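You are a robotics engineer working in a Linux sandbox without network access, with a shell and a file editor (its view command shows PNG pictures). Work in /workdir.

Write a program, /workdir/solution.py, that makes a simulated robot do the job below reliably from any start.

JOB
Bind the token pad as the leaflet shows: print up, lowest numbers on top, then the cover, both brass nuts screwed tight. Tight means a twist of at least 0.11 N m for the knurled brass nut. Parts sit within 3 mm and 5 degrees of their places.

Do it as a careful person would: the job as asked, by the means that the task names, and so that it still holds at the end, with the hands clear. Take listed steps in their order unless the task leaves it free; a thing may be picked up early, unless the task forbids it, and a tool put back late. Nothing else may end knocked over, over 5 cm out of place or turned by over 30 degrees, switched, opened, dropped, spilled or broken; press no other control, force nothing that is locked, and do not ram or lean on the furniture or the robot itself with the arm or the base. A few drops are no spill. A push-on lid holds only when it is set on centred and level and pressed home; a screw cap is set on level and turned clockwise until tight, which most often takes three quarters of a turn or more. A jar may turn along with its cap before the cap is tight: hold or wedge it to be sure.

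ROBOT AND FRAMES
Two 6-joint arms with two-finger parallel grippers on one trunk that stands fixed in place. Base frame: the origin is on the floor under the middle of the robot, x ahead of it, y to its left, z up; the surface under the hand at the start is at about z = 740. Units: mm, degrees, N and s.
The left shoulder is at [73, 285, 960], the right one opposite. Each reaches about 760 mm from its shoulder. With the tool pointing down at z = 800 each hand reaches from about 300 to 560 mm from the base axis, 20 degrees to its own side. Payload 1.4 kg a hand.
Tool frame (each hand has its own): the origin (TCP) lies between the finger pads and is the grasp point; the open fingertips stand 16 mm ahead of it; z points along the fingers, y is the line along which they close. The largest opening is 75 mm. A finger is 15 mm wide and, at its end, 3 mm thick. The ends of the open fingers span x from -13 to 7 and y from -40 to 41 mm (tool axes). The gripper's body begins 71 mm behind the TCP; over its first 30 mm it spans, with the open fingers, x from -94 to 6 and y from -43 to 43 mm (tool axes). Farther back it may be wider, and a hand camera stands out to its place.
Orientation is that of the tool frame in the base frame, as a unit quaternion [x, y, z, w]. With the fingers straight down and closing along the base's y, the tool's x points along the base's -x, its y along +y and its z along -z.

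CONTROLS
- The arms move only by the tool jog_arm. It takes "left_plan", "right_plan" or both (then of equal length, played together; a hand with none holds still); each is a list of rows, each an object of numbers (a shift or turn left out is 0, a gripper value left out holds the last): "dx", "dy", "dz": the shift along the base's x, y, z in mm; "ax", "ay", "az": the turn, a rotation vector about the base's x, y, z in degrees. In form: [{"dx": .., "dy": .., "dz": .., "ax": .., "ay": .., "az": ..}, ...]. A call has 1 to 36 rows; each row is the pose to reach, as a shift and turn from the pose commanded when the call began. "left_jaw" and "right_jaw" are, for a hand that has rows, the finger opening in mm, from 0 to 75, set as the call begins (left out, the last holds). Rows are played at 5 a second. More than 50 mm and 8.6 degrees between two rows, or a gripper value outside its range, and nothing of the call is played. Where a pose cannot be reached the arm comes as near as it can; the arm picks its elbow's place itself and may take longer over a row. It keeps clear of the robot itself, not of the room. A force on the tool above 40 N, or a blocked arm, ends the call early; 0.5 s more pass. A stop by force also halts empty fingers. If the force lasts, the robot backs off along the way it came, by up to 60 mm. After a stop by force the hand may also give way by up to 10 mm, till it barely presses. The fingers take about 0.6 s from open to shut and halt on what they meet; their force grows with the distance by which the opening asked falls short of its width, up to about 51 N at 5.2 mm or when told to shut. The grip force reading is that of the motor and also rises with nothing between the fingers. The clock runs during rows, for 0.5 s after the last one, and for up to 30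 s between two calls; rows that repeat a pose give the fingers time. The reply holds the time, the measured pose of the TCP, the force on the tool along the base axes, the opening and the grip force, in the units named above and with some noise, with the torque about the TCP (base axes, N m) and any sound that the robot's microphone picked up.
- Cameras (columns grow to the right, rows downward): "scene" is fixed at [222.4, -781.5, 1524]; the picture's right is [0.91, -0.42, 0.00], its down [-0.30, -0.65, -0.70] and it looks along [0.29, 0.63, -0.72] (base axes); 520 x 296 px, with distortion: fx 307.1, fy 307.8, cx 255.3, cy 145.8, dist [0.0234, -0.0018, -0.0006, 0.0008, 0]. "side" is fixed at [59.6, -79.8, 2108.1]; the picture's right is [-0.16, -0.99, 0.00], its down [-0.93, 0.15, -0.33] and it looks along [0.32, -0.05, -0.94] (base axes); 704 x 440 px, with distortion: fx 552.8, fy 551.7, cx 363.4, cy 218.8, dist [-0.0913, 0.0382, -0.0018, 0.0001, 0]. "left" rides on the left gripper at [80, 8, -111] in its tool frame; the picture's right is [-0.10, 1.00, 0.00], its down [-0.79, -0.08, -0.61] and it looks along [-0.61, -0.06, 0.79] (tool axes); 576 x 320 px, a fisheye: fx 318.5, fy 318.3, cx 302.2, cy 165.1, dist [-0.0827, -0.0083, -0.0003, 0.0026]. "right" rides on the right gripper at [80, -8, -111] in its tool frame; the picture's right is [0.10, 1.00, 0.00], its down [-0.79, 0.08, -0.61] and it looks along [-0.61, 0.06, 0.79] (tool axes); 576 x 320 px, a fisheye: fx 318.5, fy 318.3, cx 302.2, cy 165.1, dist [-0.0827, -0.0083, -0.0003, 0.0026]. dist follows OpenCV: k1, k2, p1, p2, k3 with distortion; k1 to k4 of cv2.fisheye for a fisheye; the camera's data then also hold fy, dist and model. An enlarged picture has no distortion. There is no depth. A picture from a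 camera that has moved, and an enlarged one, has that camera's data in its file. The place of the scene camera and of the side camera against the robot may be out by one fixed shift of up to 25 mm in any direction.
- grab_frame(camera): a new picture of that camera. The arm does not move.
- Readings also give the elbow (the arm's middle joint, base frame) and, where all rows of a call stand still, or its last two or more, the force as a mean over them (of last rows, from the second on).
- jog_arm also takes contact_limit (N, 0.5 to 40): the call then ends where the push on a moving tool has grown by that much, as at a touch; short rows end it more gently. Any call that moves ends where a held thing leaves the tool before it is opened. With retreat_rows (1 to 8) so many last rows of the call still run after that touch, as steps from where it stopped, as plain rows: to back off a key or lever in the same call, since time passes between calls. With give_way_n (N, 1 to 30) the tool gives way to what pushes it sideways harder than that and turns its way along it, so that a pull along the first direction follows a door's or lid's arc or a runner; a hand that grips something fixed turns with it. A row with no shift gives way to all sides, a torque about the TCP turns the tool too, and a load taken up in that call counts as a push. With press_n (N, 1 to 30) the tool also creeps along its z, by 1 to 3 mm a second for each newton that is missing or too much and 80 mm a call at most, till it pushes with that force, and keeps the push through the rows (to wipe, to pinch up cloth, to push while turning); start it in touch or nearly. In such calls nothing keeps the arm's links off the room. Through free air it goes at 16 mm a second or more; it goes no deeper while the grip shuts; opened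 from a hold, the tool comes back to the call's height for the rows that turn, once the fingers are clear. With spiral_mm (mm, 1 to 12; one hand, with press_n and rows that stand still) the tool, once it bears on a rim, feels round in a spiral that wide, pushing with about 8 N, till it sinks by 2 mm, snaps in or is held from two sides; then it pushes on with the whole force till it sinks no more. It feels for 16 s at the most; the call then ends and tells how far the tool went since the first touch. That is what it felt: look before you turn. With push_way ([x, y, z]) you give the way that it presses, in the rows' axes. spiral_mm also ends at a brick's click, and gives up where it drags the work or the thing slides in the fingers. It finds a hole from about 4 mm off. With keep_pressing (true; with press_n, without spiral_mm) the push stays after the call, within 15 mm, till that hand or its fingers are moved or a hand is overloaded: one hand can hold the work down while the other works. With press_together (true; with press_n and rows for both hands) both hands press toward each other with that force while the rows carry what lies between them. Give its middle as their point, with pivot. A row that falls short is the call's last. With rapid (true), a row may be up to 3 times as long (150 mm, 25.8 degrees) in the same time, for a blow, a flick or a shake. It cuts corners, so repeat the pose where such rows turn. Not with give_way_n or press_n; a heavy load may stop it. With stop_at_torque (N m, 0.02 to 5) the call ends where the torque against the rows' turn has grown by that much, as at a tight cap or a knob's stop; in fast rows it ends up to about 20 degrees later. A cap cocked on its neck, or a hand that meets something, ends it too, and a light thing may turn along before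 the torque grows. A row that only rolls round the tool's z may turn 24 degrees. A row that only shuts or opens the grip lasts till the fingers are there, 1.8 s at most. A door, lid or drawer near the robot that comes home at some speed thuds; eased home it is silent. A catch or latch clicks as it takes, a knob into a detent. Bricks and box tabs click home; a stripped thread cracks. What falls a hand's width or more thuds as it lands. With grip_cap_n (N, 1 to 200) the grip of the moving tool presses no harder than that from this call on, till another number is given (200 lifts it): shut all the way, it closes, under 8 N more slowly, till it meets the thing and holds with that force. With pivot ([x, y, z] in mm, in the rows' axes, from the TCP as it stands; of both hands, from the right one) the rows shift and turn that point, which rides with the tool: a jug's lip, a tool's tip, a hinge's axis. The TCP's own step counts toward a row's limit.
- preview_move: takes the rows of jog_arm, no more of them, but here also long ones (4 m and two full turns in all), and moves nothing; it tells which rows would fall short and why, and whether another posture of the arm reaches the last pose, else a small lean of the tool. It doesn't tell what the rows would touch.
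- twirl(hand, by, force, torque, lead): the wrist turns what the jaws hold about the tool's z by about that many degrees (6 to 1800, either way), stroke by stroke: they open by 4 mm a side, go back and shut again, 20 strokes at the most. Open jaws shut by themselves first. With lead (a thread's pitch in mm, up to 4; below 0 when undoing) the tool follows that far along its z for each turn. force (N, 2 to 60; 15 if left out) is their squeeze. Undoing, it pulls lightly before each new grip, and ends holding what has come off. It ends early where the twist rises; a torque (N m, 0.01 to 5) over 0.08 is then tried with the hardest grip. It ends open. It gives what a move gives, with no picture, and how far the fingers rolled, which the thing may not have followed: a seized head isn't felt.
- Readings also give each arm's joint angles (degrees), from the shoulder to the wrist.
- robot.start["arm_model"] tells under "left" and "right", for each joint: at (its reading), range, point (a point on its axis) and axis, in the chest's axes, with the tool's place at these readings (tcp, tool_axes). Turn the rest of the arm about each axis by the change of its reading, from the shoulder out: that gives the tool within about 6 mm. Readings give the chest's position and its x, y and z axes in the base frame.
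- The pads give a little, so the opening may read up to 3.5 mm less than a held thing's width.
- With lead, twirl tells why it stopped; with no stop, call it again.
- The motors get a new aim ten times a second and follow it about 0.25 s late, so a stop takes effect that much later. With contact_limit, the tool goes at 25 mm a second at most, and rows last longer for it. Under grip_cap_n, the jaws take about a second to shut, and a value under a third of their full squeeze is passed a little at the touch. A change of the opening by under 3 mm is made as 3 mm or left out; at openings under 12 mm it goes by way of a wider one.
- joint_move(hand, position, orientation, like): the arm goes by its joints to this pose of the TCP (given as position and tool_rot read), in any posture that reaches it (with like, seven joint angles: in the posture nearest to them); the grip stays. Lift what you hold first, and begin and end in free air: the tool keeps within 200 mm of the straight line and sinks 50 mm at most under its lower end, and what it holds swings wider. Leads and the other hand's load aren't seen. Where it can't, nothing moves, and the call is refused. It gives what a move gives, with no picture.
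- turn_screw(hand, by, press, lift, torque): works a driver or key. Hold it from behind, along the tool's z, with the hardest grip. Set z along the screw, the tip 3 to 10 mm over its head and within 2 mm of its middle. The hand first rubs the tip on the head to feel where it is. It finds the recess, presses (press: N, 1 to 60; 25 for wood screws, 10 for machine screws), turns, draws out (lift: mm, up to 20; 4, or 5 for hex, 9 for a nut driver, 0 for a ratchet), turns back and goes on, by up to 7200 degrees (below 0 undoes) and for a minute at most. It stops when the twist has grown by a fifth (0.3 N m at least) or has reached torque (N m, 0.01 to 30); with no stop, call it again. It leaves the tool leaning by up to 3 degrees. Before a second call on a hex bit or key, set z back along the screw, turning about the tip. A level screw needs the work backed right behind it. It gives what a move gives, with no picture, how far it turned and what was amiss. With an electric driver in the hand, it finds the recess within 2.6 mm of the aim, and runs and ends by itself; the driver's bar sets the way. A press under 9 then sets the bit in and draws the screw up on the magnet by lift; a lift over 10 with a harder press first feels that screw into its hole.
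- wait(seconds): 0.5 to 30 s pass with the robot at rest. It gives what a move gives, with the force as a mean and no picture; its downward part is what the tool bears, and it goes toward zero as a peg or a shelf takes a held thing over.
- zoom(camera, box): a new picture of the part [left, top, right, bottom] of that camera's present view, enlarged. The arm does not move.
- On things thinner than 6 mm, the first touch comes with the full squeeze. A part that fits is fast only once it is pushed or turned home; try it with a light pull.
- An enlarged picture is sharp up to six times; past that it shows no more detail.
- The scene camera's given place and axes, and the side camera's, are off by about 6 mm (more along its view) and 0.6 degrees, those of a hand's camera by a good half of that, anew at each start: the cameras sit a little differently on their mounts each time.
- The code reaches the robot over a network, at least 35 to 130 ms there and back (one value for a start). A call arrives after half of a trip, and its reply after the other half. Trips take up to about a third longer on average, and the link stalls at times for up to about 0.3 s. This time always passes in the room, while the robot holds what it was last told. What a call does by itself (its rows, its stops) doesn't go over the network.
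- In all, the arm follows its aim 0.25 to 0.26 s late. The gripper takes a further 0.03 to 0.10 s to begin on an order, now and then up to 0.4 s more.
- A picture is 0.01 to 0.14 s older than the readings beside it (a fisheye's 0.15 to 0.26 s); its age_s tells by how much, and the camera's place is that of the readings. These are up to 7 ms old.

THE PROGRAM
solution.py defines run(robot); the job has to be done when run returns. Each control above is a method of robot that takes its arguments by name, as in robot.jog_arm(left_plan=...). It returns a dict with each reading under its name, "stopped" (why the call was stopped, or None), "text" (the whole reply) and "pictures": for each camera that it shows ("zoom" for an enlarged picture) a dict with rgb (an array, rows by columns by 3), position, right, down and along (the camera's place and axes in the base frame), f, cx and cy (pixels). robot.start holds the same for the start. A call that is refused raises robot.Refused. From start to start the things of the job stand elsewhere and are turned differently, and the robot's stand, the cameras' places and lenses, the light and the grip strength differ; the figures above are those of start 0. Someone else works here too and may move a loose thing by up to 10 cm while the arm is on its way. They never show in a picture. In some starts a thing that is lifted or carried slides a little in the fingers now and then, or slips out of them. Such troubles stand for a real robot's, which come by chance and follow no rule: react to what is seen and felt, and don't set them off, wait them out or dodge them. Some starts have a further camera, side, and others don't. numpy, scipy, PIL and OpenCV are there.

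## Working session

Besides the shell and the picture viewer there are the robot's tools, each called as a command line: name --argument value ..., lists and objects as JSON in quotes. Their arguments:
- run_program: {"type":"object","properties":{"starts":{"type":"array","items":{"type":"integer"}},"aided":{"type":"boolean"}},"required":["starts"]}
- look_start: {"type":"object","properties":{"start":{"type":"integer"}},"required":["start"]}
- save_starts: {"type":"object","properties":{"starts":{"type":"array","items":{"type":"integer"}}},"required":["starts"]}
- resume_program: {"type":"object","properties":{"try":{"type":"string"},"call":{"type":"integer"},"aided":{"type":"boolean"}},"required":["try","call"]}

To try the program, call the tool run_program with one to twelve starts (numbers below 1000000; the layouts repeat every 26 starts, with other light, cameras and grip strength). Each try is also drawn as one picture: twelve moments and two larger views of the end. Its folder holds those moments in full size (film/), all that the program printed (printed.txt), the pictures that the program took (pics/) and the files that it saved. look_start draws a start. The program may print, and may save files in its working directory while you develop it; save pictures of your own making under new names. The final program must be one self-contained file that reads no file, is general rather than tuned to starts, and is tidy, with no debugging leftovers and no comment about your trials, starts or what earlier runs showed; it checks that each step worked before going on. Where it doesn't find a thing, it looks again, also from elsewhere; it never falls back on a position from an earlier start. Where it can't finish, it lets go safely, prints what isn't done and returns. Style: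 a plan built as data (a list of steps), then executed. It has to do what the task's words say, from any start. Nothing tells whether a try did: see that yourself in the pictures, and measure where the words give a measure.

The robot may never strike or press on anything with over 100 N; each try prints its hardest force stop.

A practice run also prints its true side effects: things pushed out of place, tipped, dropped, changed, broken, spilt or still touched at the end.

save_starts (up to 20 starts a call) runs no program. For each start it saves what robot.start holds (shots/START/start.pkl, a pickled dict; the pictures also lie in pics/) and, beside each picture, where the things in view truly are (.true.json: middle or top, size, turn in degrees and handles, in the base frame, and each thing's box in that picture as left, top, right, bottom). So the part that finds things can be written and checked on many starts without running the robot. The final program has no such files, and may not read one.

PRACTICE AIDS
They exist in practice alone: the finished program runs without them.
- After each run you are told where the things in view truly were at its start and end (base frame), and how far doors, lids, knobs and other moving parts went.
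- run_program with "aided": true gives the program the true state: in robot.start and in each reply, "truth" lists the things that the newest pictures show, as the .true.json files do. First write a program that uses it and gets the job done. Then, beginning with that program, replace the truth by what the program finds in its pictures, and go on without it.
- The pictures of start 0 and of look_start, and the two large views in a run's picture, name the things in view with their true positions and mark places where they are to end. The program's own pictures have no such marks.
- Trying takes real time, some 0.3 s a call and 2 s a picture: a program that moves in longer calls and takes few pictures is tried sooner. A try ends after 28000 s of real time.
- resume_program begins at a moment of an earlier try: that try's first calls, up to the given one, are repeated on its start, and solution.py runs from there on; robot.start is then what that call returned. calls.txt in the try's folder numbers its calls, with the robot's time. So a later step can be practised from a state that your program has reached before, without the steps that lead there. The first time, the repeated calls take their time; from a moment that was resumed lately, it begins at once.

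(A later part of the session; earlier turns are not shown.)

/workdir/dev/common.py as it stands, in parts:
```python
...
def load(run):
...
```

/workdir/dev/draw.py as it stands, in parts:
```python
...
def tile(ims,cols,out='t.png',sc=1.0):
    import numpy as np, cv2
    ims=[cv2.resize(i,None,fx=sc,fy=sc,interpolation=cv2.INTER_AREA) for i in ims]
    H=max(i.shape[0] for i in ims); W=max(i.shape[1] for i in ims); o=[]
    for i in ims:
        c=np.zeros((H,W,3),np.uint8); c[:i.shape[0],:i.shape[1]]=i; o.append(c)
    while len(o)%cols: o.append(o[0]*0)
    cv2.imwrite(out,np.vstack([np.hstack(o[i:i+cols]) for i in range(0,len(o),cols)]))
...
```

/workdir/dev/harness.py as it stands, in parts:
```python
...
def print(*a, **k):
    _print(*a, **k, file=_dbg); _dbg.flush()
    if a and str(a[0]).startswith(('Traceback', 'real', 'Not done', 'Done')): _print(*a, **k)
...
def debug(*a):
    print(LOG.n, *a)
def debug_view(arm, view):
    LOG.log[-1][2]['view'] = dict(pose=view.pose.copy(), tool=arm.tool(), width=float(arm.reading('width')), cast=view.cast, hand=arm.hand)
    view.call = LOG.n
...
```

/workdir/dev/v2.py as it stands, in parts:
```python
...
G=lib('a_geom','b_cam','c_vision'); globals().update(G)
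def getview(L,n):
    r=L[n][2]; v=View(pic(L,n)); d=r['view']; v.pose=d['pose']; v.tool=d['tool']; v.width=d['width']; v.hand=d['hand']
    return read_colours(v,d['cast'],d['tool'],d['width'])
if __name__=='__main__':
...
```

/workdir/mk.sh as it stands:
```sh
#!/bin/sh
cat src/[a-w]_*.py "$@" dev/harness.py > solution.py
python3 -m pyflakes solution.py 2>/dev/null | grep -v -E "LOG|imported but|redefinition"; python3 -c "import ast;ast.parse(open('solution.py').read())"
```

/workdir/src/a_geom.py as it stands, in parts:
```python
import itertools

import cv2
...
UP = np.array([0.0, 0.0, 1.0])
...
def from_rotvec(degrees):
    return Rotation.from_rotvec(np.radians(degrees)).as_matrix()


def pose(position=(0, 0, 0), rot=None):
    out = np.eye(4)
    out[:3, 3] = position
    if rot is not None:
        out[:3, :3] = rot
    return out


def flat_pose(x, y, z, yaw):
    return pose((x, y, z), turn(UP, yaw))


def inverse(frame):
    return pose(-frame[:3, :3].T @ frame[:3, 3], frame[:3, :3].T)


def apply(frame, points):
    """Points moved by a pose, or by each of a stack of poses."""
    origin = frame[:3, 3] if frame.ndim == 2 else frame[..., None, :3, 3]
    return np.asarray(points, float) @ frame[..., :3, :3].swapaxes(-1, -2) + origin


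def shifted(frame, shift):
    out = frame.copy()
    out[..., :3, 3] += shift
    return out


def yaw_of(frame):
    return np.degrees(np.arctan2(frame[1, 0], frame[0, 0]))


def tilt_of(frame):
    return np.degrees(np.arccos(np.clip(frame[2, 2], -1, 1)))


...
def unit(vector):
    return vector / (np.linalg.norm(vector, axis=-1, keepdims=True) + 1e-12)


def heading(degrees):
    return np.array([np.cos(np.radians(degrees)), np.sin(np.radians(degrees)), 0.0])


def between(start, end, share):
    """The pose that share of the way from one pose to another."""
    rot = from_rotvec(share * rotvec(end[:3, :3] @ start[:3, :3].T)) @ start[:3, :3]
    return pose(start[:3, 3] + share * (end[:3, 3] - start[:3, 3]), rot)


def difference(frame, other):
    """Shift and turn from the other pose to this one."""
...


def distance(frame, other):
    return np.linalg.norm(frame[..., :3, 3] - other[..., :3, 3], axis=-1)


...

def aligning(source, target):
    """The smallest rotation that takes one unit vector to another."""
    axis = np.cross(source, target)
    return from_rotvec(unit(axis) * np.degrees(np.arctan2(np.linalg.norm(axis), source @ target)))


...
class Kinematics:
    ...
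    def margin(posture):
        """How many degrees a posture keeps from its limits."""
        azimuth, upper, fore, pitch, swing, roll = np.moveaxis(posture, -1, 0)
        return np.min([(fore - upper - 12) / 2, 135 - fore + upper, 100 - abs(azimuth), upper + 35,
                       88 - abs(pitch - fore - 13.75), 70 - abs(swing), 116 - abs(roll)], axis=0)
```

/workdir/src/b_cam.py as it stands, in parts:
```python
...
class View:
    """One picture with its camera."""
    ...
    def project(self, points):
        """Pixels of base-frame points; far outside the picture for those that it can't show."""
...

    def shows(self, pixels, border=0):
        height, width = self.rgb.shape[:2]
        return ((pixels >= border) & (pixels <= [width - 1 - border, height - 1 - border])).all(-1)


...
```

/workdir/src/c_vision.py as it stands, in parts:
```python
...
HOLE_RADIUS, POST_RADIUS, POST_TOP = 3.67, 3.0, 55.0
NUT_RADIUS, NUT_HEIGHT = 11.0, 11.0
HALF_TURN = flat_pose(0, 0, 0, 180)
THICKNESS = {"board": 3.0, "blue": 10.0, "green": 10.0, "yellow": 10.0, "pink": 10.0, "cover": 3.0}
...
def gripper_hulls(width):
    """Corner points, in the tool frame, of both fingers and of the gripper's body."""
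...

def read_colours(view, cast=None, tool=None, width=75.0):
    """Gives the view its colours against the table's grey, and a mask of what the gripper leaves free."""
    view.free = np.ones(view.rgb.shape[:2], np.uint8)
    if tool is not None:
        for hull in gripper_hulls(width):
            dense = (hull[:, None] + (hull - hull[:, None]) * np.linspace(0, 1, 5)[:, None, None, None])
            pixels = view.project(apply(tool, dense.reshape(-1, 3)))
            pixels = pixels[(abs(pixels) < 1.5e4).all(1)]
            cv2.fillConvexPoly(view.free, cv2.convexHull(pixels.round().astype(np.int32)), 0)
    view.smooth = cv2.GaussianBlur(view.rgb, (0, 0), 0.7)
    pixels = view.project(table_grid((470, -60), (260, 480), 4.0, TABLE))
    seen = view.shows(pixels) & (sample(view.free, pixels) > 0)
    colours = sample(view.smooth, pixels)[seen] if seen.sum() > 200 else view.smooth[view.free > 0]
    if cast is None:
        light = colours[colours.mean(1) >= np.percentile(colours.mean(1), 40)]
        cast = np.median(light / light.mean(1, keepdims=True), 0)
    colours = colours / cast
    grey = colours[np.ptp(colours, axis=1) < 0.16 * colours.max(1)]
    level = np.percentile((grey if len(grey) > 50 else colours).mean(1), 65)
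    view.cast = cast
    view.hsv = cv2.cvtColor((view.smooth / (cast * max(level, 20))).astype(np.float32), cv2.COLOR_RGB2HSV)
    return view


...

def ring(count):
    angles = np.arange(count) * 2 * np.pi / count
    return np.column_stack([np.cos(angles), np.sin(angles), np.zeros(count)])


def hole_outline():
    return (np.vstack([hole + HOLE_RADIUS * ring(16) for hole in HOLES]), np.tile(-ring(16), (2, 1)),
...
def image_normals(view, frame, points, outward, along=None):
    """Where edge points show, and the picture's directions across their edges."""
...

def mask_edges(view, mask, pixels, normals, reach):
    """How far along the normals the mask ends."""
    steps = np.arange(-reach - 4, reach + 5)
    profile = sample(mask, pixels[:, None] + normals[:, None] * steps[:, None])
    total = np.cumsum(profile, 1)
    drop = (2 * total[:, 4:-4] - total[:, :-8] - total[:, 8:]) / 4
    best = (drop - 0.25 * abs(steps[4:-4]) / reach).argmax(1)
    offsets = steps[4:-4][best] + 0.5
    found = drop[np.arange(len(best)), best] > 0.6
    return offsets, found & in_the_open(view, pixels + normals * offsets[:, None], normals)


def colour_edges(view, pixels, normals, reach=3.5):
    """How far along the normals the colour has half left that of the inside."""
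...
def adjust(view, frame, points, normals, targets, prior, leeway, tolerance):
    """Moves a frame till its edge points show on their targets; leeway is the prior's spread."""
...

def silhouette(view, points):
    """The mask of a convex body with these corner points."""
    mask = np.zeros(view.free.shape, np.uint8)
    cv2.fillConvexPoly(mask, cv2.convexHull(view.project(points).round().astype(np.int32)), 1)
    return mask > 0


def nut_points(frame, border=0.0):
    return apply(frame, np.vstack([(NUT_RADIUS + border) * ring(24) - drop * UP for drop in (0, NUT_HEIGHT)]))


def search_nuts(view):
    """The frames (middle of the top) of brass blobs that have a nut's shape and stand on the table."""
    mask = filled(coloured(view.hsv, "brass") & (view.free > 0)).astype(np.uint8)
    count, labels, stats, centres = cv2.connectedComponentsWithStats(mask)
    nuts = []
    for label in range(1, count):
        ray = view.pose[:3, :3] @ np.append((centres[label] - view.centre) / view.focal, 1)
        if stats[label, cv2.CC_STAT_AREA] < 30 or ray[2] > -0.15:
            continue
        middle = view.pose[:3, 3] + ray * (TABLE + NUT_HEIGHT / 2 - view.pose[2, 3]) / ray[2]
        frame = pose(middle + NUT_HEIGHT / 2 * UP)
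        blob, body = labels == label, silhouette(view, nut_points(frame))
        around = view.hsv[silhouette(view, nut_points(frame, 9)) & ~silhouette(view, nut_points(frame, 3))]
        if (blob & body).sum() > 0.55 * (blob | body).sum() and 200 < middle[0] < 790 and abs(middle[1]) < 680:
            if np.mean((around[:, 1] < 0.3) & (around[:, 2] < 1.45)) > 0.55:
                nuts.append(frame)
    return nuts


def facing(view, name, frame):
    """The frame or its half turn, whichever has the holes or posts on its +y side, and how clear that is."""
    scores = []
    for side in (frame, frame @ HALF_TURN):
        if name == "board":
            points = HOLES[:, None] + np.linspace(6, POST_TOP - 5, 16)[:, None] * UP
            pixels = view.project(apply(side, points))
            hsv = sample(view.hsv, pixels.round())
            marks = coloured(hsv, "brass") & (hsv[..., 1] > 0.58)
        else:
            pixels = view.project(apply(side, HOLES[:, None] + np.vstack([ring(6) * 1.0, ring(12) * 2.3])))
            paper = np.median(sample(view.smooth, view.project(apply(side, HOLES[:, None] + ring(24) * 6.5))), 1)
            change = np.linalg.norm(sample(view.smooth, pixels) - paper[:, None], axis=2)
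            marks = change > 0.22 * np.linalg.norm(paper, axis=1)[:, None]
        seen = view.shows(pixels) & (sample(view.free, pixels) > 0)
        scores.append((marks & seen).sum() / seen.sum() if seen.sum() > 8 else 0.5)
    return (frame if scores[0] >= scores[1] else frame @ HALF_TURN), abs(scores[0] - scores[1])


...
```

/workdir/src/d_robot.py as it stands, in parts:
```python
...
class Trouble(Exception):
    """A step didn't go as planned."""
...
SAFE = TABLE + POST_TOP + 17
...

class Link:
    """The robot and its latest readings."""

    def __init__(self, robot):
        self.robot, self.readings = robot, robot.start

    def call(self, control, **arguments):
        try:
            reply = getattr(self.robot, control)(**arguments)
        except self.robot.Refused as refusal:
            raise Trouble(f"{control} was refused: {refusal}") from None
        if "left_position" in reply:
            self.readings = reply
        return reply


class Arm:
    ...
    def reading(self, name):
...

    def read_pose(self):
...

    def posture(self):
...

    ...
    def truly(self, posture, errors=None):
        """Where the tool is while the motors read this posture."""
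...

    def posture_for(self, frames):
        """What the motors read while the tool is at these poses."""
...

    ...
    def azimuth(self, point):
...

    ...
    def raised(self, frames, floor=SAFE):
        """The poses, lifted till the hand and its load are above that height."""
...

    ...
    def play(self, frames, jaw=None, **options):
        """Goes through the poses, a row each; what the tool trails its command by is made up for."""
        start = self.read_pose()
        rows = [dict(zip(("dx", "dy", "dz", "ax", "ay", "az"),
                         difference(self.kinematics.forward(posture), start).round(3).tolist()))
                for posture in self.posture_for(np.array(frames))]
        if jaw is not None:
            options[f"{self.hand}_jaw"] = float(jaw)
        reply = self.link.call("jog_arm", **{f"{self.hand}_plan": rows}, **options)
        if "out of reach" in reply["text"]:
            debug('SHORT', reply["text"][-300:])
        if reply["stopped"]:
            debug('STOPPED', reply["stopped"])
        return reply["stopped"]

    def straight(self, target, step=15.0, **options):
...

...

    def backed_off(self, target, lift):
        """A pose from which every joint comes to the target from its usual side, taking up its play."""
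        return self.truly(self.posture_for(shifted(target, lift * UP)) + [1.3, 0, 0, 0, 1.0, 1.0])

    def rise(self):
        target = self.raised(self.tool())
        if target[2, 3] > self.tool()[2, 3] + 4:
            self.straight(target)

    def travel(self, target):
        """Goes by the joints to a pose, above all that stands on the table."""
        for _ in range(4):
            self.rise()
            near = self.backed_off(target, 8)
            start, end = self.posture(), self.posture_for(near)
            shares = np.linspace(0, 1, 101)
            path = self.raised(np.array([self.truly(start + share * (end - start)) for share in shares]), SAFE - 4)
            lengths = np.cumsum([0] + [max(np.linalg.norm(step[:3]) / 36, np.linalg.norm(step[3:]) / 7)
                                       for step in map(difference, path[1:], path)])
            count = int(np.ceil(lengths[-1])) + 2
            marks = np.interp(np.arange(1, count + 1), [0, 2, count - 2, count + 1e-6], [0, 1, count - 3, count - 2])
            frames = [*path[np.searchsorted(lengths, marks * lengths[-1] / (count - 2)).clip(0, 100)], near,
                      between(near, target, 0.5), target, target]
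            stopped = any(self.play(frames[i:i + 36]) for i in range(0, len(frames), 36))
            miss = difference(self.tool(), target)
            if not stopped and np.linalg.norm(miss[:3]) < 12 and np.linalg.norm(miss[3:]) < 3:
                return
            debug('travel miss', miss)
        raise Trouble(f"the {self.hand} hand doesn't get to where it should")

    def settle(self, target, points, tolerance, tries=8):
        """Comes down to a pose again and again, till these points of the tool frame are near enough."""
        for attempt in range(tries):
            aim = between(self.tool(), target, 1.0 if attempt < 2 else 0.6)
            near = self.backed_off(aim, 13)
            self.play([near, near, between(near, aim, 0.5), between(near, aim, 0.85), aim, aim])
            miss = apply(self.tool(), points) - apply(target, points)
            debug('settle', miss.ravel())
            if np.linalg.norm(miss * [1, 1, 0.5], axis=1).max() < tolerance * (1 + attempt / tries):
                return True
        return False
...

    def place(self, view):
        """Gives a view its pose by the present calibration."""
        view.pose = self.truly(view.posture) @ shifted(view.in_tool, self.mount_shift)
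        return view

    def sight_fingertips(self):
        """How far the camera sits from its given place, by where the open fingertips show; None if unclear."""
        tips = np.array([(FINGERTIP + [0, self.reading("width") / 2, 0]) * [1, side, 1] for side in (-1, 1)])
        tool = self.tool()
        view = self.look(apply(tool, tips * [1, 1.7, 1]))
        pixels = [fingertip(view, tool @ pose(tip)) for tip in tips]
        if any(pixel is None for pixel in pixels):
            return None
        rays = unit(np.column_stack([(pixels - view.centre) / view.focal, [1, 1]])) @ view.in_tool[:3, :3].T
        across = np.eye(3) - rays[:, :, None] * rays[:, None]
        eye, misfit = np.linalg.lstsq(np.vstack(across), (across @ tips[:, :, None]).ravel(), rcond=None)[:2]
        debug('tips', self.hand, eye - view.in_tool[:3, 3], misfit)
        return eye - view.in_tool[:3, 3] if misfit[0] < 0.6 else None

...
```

View /workdir/dev/t.png

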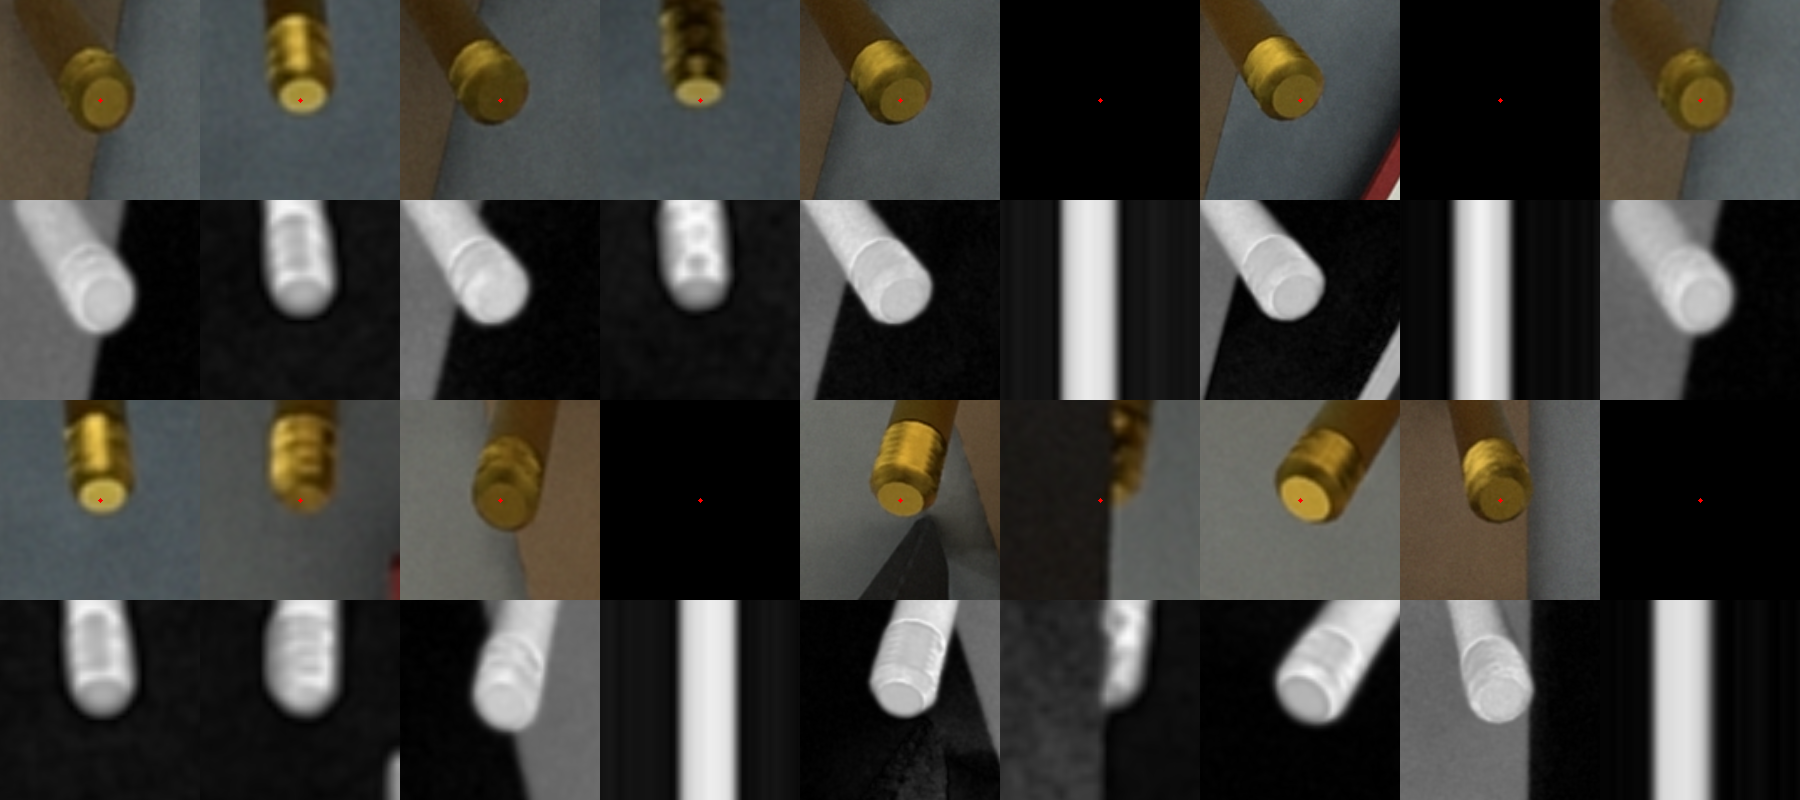

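```bash
cd /workdir && python3 - <<'E'
s=open('src/a_geom.py').read()
s=s.replace("88 - abs(pitch - fore - 13.75), 70 - abs(swing), 116 - abs(roll)]","84 - abs(pitch - fore - 13.75), 70 - abs(swing), 112 - abs(roll)]")
s=s.replace('''def aligning(source, target):
    """The smallest rotation that takes one unit vector to another."""
    axis = np.cross(source, target)
    return from_rotvec(unit(axis) * np.degrees(np.arctan2(np.linalg.norm(axis), source @ target)))
''','''def levelled(frame, height):
    return flat_pose(*frame[:2, 3], height, yaw_of(frame))


def ring(count):
    angles = np.arange(count) * 2 * np.pi / count
    return np.column_stack([np.cos(angles), np.sin(angles), np.zeros(count)])


def outside(hulls, points):
    """About how far each point lies outside the nearest of some convex bodies."""
    planes = [ConvexHull(hull).equations for hull in hulls]
    return np.min([(points @ faces[:, :3].T + faces[:, 3]).max(-1) for faces in planes], 0)
''')
open('src/a_geom.py','w').write(s)

s=open('src/c_vision.py').read()
s=s.replace('''def ring(count):
    angles = np.arange(count) * 2 * np.pi / count
    return np.column_stack([np.cos(angles), np.sin(angles), np.zeros(count)])


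''','')
s=s.replace('''def read_colours(view, cast=None, tool=None, width=75.0):
    """Gives the view its colours against the table's grey, and a mask of what the gripper leaves free."""
    view.free = np.ones(view.rgb.shape[:2], np.uint8)
    if tool is not None:
        for hull in gripper_hulls(width):
            dense = (hull[:, None] + (hull - hull[:, None]) * np.linspace(0, 1, 5)[:, None, None, None])
            pixels = view.project(apply(tool, dense.reshape(-1, 3)))
            pixels = pixels[(abs(pixels) < 1.5e4).all(1)]
            cv2.fillConvexPoly(view.free, cv2.convexHull(pixels.round().astype(np.int32)), 0)
''','''def silhouette(view, points):
    """The mask of a convex body with these corner points."""
    mask = np.zeros(view.rgb.shape[:2], np.uint8)
    pixels = view.project(points)
    pixels = pixels[(abs(pixels) < 1.5e4).all(1)]
    if len(pixels):
        cv2.fillConvexPoly(mask, cv2.convexHull(pixels.round().astype(np.int32)), 1)
    return mask > 0


def read_colours(view, cast, hulls):
    """Gives the view its colours against the table's grey, and a mask of what these bodies leave free."""
    view.free = np.ones(view.rgb.shape[:2], np.uint8)
    for hull in hulls:
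        dense = hull[:, None] + (hull - hull[:, None]) * np.linspace(0, 1, 5)[:, None, None, None]
        view.free[silhouette(view, dense.reshape(-1, 3))] = 0
''')
s=s.replace("if seen.sum() > 200 else view.smooth[view.free > 0]","if seen.sum() > 200 else view.smooth[::4, ::4].reshape(-1, 3)")
s=s.replace('''def silhouette(view, points):
    """The mask of a convex body with these corner points."""
    mask = np.zeros(view.free.shape, np.uint8)
    cv2.fillConvexPoly(mask, cv2.convexHull(view.project(points).round().astype(np.int32)), 1)
    return mask > 0


''','')
s=s.replace("def mask_edges(view, mask, pixels, normals, reach):","def mask_edges(view, mask, pixels, normals, reach, least=0.6):").replace("best] > 0.6\n","best] > least\n")
s=s.replace('''def facing(''','''def brassiness(view):
    hue, saturation = view.hsv[..., 0], view.hsv[..., 1]
    return np.clip((saturation - 0.48) / 0.28, 0, 1) * np.clip((24 - abs(hue - 40)) / 8, 0, 1)


def revolved(profile):
    """Points of a round body, from the radii and depths of its rings."""
    return np.vstack([radius * ring(48) - depth * UP for radius, depth in profile])


def round_outline(view, frame, profile, shafted):
    """The body's outermost points for all directions of the picture, but for those toward its shaft."""
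    points, normals = revolved(profile), ring(48)[:, :2]
    if shafted:
        top, below = view.project(apply(frame, [[0, 0, 0], [0, 0, -10]]))
        normals = normals[normals @ unit(below - top) < 0.1]
    pixels = view.project(apply(frame, points))
    outermost = (pixels @ normals.T).argmax(0)
    return points[outermost], pixels[outermost], normals


def fit_round(view, guess, profile, leeway, shafted=False):
    """The frame (middle of the top) of a brass post's head or of a nut, or None where it doesn't show."""
    brass, leeway = brassiness(view), np.array(leeway, float)
    middle, beside = view.project([guess[:3, 3], guess[:3, 3] + view.pose[:3, 0]])
    scale = np.linalg.norm(beside - middle)
    centred = copy.copy(view)
    centred.centre = view.centre - middle + np.array(brass.shape[::-1]) // 2
    body = silhouette(centred, apply(guess, revolved(profile)))
    band = silhouette(centred, apply(guess, revolved([(r + 2.5, d + 2 * e) for r, d in profile for e in (-1, 1)])))
    if shafted:
        band &= ~silhouette(centred, apply(guess, revolved([(POST_RADIUS + 0.7, 3), (POST_RADIUS + 0.7, 50)])))
    band &= ~body
    pattern = (body / max(body.sum(), 1) - band / max(band.sum(), 1)).astype(np.float32)
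    score = cv2.filter2D(brass, -1, pattern, borderType=cv2.BORDER_CONSTANT)
    if score.max() < 0.35:
        return None
    peak = np.array(np.unravel_index(score.argmax(), score.shape)[::-1])
    ray = view.ray(peak)
    frame = pose(view.pose[:3, 3] + ray * (guess[2, 3] - view.pose[2, 3]) / ray[2], guess[:3, :3])
    for reach in (2.0, 1.0, 0.6, 0.4):
        points, pixels, normals = round_outline(view, frame, profile, shafted)
        offsets, found = mask_edges(view, brass, pixels, normals, int(reach * scale) + 2, 0.25)
        if not shafted and reach < 1:
            rim = NUT_BORE * ring(24)
            at, inward = image_normals(view, frame, rim, -ring(24))
            shift, seen = colour_edges(view, at, inward, 0.8 * scale)
            points, pixels, normals = np.vstack([points, rim]), np.vstack([pixels, at]), np.vstack([normals, inward])
            offsets, found = np.append(offsets, shift), np.append(found, seen)
        targets = pixels + normals * offsets[:, None]
        frame, errors, _ = adjust(view, frame, points[found], normals[found], targets[found], guess, leeway,
                                  0.3 * reach * scale)
    debug_round(view, frame, targets[found], score.max(), found.mean(), errors / scale)
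    return frame if (abs(errors) < 0.3 * scale).sum() > 0.5 * len(points) else None


def facing(''')
s=s.replace('''NUT_RADIUS, NUT_HEIGHT = 11.0, 11.0
''','''NUT_RADIUS, NUT_HEIGHT, NUT_BORE = 11.0, 11.0, 3.2
NUT_PROFILE = ((10.2, 0), (10.85, 0.7), (10.85, 10.3), (10.2, 11))
POST_PROFILE = ((1.9, 0), (3.15, 2), (3.15, 7))
''')
s=s.replace("ray = view.pose[:3, :3] @ np.append((centres[label] - view.centre) / view.focal, 1)","ray = view.ray(centres[label])")
open('src/c_vision.py','w').write(s)

s=open('src/b_cam.py').read()
s=s.replace('''    def shows(''','''    def ray(self, pixel):
        """The direction in which a pixel of an enlarged picture looks."""
        return unit(self.pose[:3, :3] @ np.append((pixel - self.centre) / self.focal, 1))

    def shows(''')
open('src/b_cam.py','w').write(s)
s=open('src/a_geom.py').read()
s=s.replace("import itertools\n","import copy\nimport itertools\n")
open('src/a_geom.py','w').write(s)

s=open('src/d_robot.py').read()
i=s.index('    def backed_off('); j=s.index('    def place(self, view)')
s=s[:i]+'''    def backed_off(self, target, lift):
        """A pose from which every joint comes to the target from its usual side, taking up its play."""
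        return self.truly(self.posture_for(shifted(target, lift * UP)) + [2.0, 0, 0, 0, 1.8, 1.8])

    def rise(self):
        target = self.raised(self.tool(), SAFE + 4)
        if target[2, 3] > self.tool()[2, 3] + 8:
            if self.margin(target) < -3:
                target = shifted(target, -15 * heading(self.azimuth(target[:3, 3])))
            self.straight(target)

    def travel(self, target):
        """Goes by the joints to a pose, above all that stands on the table."""
        if self.margin(target) < -2:
            raise Trouble(f"the {self.hand} hand can't reach that far")
        for _ in range(4):
            self.rise()
            near = self.backed_off(target, 18)
            start, end = self.posture(), self.posture_for(near)
            path = np.array([self.truly(start + share * (end - start)) for share in np.linspace(0, 1, 161)])
            path = self.raised(path, SAFE - 4)
            rows = np.cumsum([0] + [max(np.linalg.norm(step[:3]) / 40, np.linalg.norm(step[3:]) / 7)
                                    for step in map(difference, path[1:], path)])
            shares = np.linspace(0, 1, int(1.3 * rows[-1]) + 3)[1:]
            eased = shares - 0.3 * np.sin(2 * np.pi * shares) / (2 * np.pi)
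            frames = [*path[np.searchsorted(rows, eased * rows[-1]).clip(0, 160)], *approach(near, target, 4)]
            stopped = any(self.play(frames[i:i + 36]) for i in range(0, len(frames), 36))
            miss = difference(self.tool(), target)
            if not stopped and np.linalg.norm(miss[:3]) < 12 and np.linalg.norm(miss[3:]) < 3 and miss[2] > -5:
                return
            debug('travel miss', miss)
        raise Trouble(f"the {self.hand} hand doesn't get to where it should")

    def settle(self, target, points, tolerance, tries=10):
        """Comes down to a pose again and again, till these points of the tool frame are near enough.
        The joints stick and slip, so each time they start well back and arrive from the same side."""
        swing = True
        for attempt in range(tries):
            tool = self.tool()
            aim = target if swing else shifted(tool, 0.7 * (apply(target, points) - apply(tool, points)).mean(0))
            above, aside = shifted(aim, 26 * UP), self.backed_off(aim, 26)
            frames = [between(tool, above, 0.4), between(tool, above, 0.8), above]
            if swing:
                frames += [aside, *approach(aside, shifted(aim, 8 * UP), 3), above]
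            self.play(frames + approach(above, aim, 7))
            miss = apply(self.tool(), points) - apply(target, points)
            debug('settle', swing, miss.ravel())
            allowed = tolerance * (1 + attempt / tries)
            if np.linalg.norm(miss[:, :2], axis=1).max() < allowed and abs(miss[:, 2].mean()) < 1.0 + allowed:
                return
            overshot = -miss.mean(0) @ heading(self.posture()[0] + 90)
            turned = difference(self.tool(), target)[3:]
            swing = overshot > 0.7 * allowed or abs(turned[2]) > 0.7 * allowed or np.linalg.norm(turned) > 0.9

    # ---- the camera

    def hold_still(self):
        for _ in range(4):
            if self.link.still:
                return
            before = self.read_pose()
            self.link.call("wait", seconds=0.5)
            self.link.still = distance(before, self.read_pose()) < 0.6

    def look(self, points=None, at_load=False):
        """An enlarged picture of these points, or else a wide one."""
        self.hold_still()
        tool, middle, half = self.tool(), np.zeros(2), 0.95
        if points is not None:
            local = apply(inverse(tool @ shifted(self.lens.pose, self.mount_shift)), points)
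            flat = np.clip(local[:, :2] / np.maximum(local[:, 2:], 20), -1.3, 1.3)
            middle = (flat.min(0) + flat.max(0)) / 2
            middle[1] = np.clip(middle[1], -0.52, 0.5)
            half = np.clip(abs(flat - middle).max() + 0.03, 0.1, half)
        ends = self.lens.project(apply(self.lens.pose, [[*(middle + [side * half, 0]), 1] for side in (-1, 1)]))
        height, width = self.lens.rgb.shape[:2]
        left = int(np.clip(ends[0, 0], 0, width - 50))
        right = int(np.clip(ends[1, 0], left + 48, width - 1))
        row = int(np.clip(ends[:, 1].mean(), 11, height - 12))
        view = View(self.link.call("zoom", camera=self.hand, box=[left, row - 10, right, row + 10])["pictures"]["zoom"])
        view.posture, view.in_tool = self.posture(), inverse(self.read_pose()) @ view.pose
        hulls = gripper_hulls(float(self.reading("width"))) + ([self.load] if len(self.load) and not at_load else [])
        self.cast = read_colours(self.place(view), self.cast, [apply(tool, hull) for hull in hulls]).cast
        debug_view(self, view, hulls)
        return view

'''+s[j:]
s=s.replace('''class Link:''','''def approach(start, end, count):
    """Rows that wait at one pose, go evenly to the other and wait there."""
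    return [between(start, end, i / count) for i in range(count + 1)] + [end]


class Link:''')
s=s.replace("self.robot, self.readings = robot, robot.start","self.robot, self.readings, self.still = robot, robot.start, False")
s=s.replace('''            self.readings = reply
''','''            self.readings, self.still = reply, False
''')
s=s.replace("rays = unit(np.column_stack([(pixels - view.centre) / view.focal, [1, 1]])) @ view.in_tool[:3, :3].T","rays = np.array([view.ray(pixel) for pixel in pixels]) @ tool[:3, :3]")
s=s.replace('''debug('SHORT', reply["text"][-300:])''','''debug('SHORT', [l for l in reply["text"].splitlines() if "out of reach" in l])''')
open('src/d_robot.py','w').write(s)

s=open('dev/harness.py').read()
s=s.replace("def debug_view(arm, view):","def debug_view(arm, view, hulls):").replace("hand=arm.hand)","hand=arm.hand, hulls=hulls)")
s+='''def debug_round(view, frame, targets, score, found, errors):
    LOG.log[view.call][2].setdefault('marks', []).append(targets)
    LOG.log[view.call][2].setdefault('rounds', []).append(inverse(view.pose) @ frame)
    debug('round', frame[:3, 3], 'tilt', round(tilt_of(frame), 2), 'score', round(float(score), 2), 'found', round(found, 2), 'err', round(float(np.median(abs(errors))) if len(errors) else 9, 3))
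'''
open('dev/harness.py','w').write(s)
s=open('dev/v2.py').read()
s=s.replace("return read_colours(v,d['cast'],d['tool'],d['width'])","return read_colours(v,d['cast'],[apply(d['tool'],h) for h in d.get('hulls',gripper_hulls(d['width']))])")
open('dev/v2.py','w').write(s)
E
cd dev; cat > t_round.py <<'E'
from v2 import *
np.set_printoptions(suppress=True,precision=2,linewidth=190)
ims=[];im=None
def dr(view,frame,targets,score,found,errors):
    im=view.rgb[:,:,::-1].astype(np.uint8).copy()
    for p in targets: cv2.circle(im,(int(p[0]*16),int(p[1]*16)),24,(255,0,255),-1,cv2.LINE_AA,4)
    ims.append(im); print('   score',round(float(score),2),'found',round(found,2),'err',np.median(abs(errors)).round(3),'sil',errors[:48].mean().round(3),'bore',errors[48:].mean().round(3) if len(errors)>48 else '')
G['debug_round']=dr
for run in ('010_start0','010_start6','010_start3'):
    L=load(run)
    for n in range(60,80):
        r=L[n][2]
        if 'view' not in r or 'fits' in r or L[n][1]['box'][2]-L[n][1]['box'][0]>150: continue
        v=getview(L,n); ray=v.ray(np.array([288,288.])); g=pose(v.pose[:3,3]+ray*(746-v.pose[2,3])/ray[2]+5*UP)
        f=fit_round(v,g,NUT_PROFILE,(20,20,10,.3,.3,.01))
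        print(run,n,None if f is None else (f[:3,3],round(tilt_of(f),2)))
tile(ims,5,sc=0.5)
E
python3 t_round.py
```

```text
010_start0 64 None
   score 0.46 found 0.25 err 0.45 sil 0.363 bore 
010_start0 66 None
   score 0.91 found 0.97 err 0.1 sil 0.047 bore 0.137
010_start0 70 (array([653.32, 172.04, 762.64]), np.float64(0.02))
   score 0.94 found 1.0 err 0.094 sil 0.038 bore 0.103
010_start0 72 (array([654.04, 174.67, 756.93]), np.float64(0.02))
   score 0.81 found 1.0 err 0.048 sil 0.049 bore 0.104
010_start0 76 (array([ 669.01, -485.34,  751.56]), np.float64(0.02))
   score 0.88 found 1.0 err 0.036 sil 0.023 bore 0.068
010_start0 78 (array([ 670.39, -485.05,  752.56]), np.float64(0.0))
   score 0.84 found 0.85 err 0.089 sil 0.127 bore 0.066
010_start6 64 (array([ 503.77, -147.91,  753.35]), np.float64(0.01))
   score 0.89 found 0.96 err 0.118 sil 0.064 bore 0.087
010_start6 66 (array([ 504.41, -147.3 ,  753.29]), np.float64(0.02))
   score 0.87 found 0.96 err 0.045 sil 0.168 bore 0.043
010_start6 70 (array([570.15, 187.48, 755.2 ]), np.float64(0.02))
   score 0.92 found 0.99 err 0.051 sil 0.12 bore 0.035
010_start6 72 (array([567.25, 186.92, 755.05]), np.float64(0.02))
   score 0.84 found 0.9 err 0.141 sil 0.07 bore 0.047
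010_start3 67 (array([505.04, 331.47, 754.28]), np.float64(0.02))
   score 0.91 found 0.97 err 0.016 sil 0.192 bore 0.009
010_start3 69 (array([503.43, 331.48, 755.5 ]), np.float64(0.02))
   score 0.82 found 0.86 err 0.125 sil 0.182 bore 0.128
010_start3 73 (array([ 371.5 , -247.63,  752.24]), np.float64(0.01))
   score 0.86 found 0.89 err 0.126 sil 0.169 bore 0.121
010_start3 75 (array([ 371.77, -247.77,  751.69]), np.float64(0.04))
```

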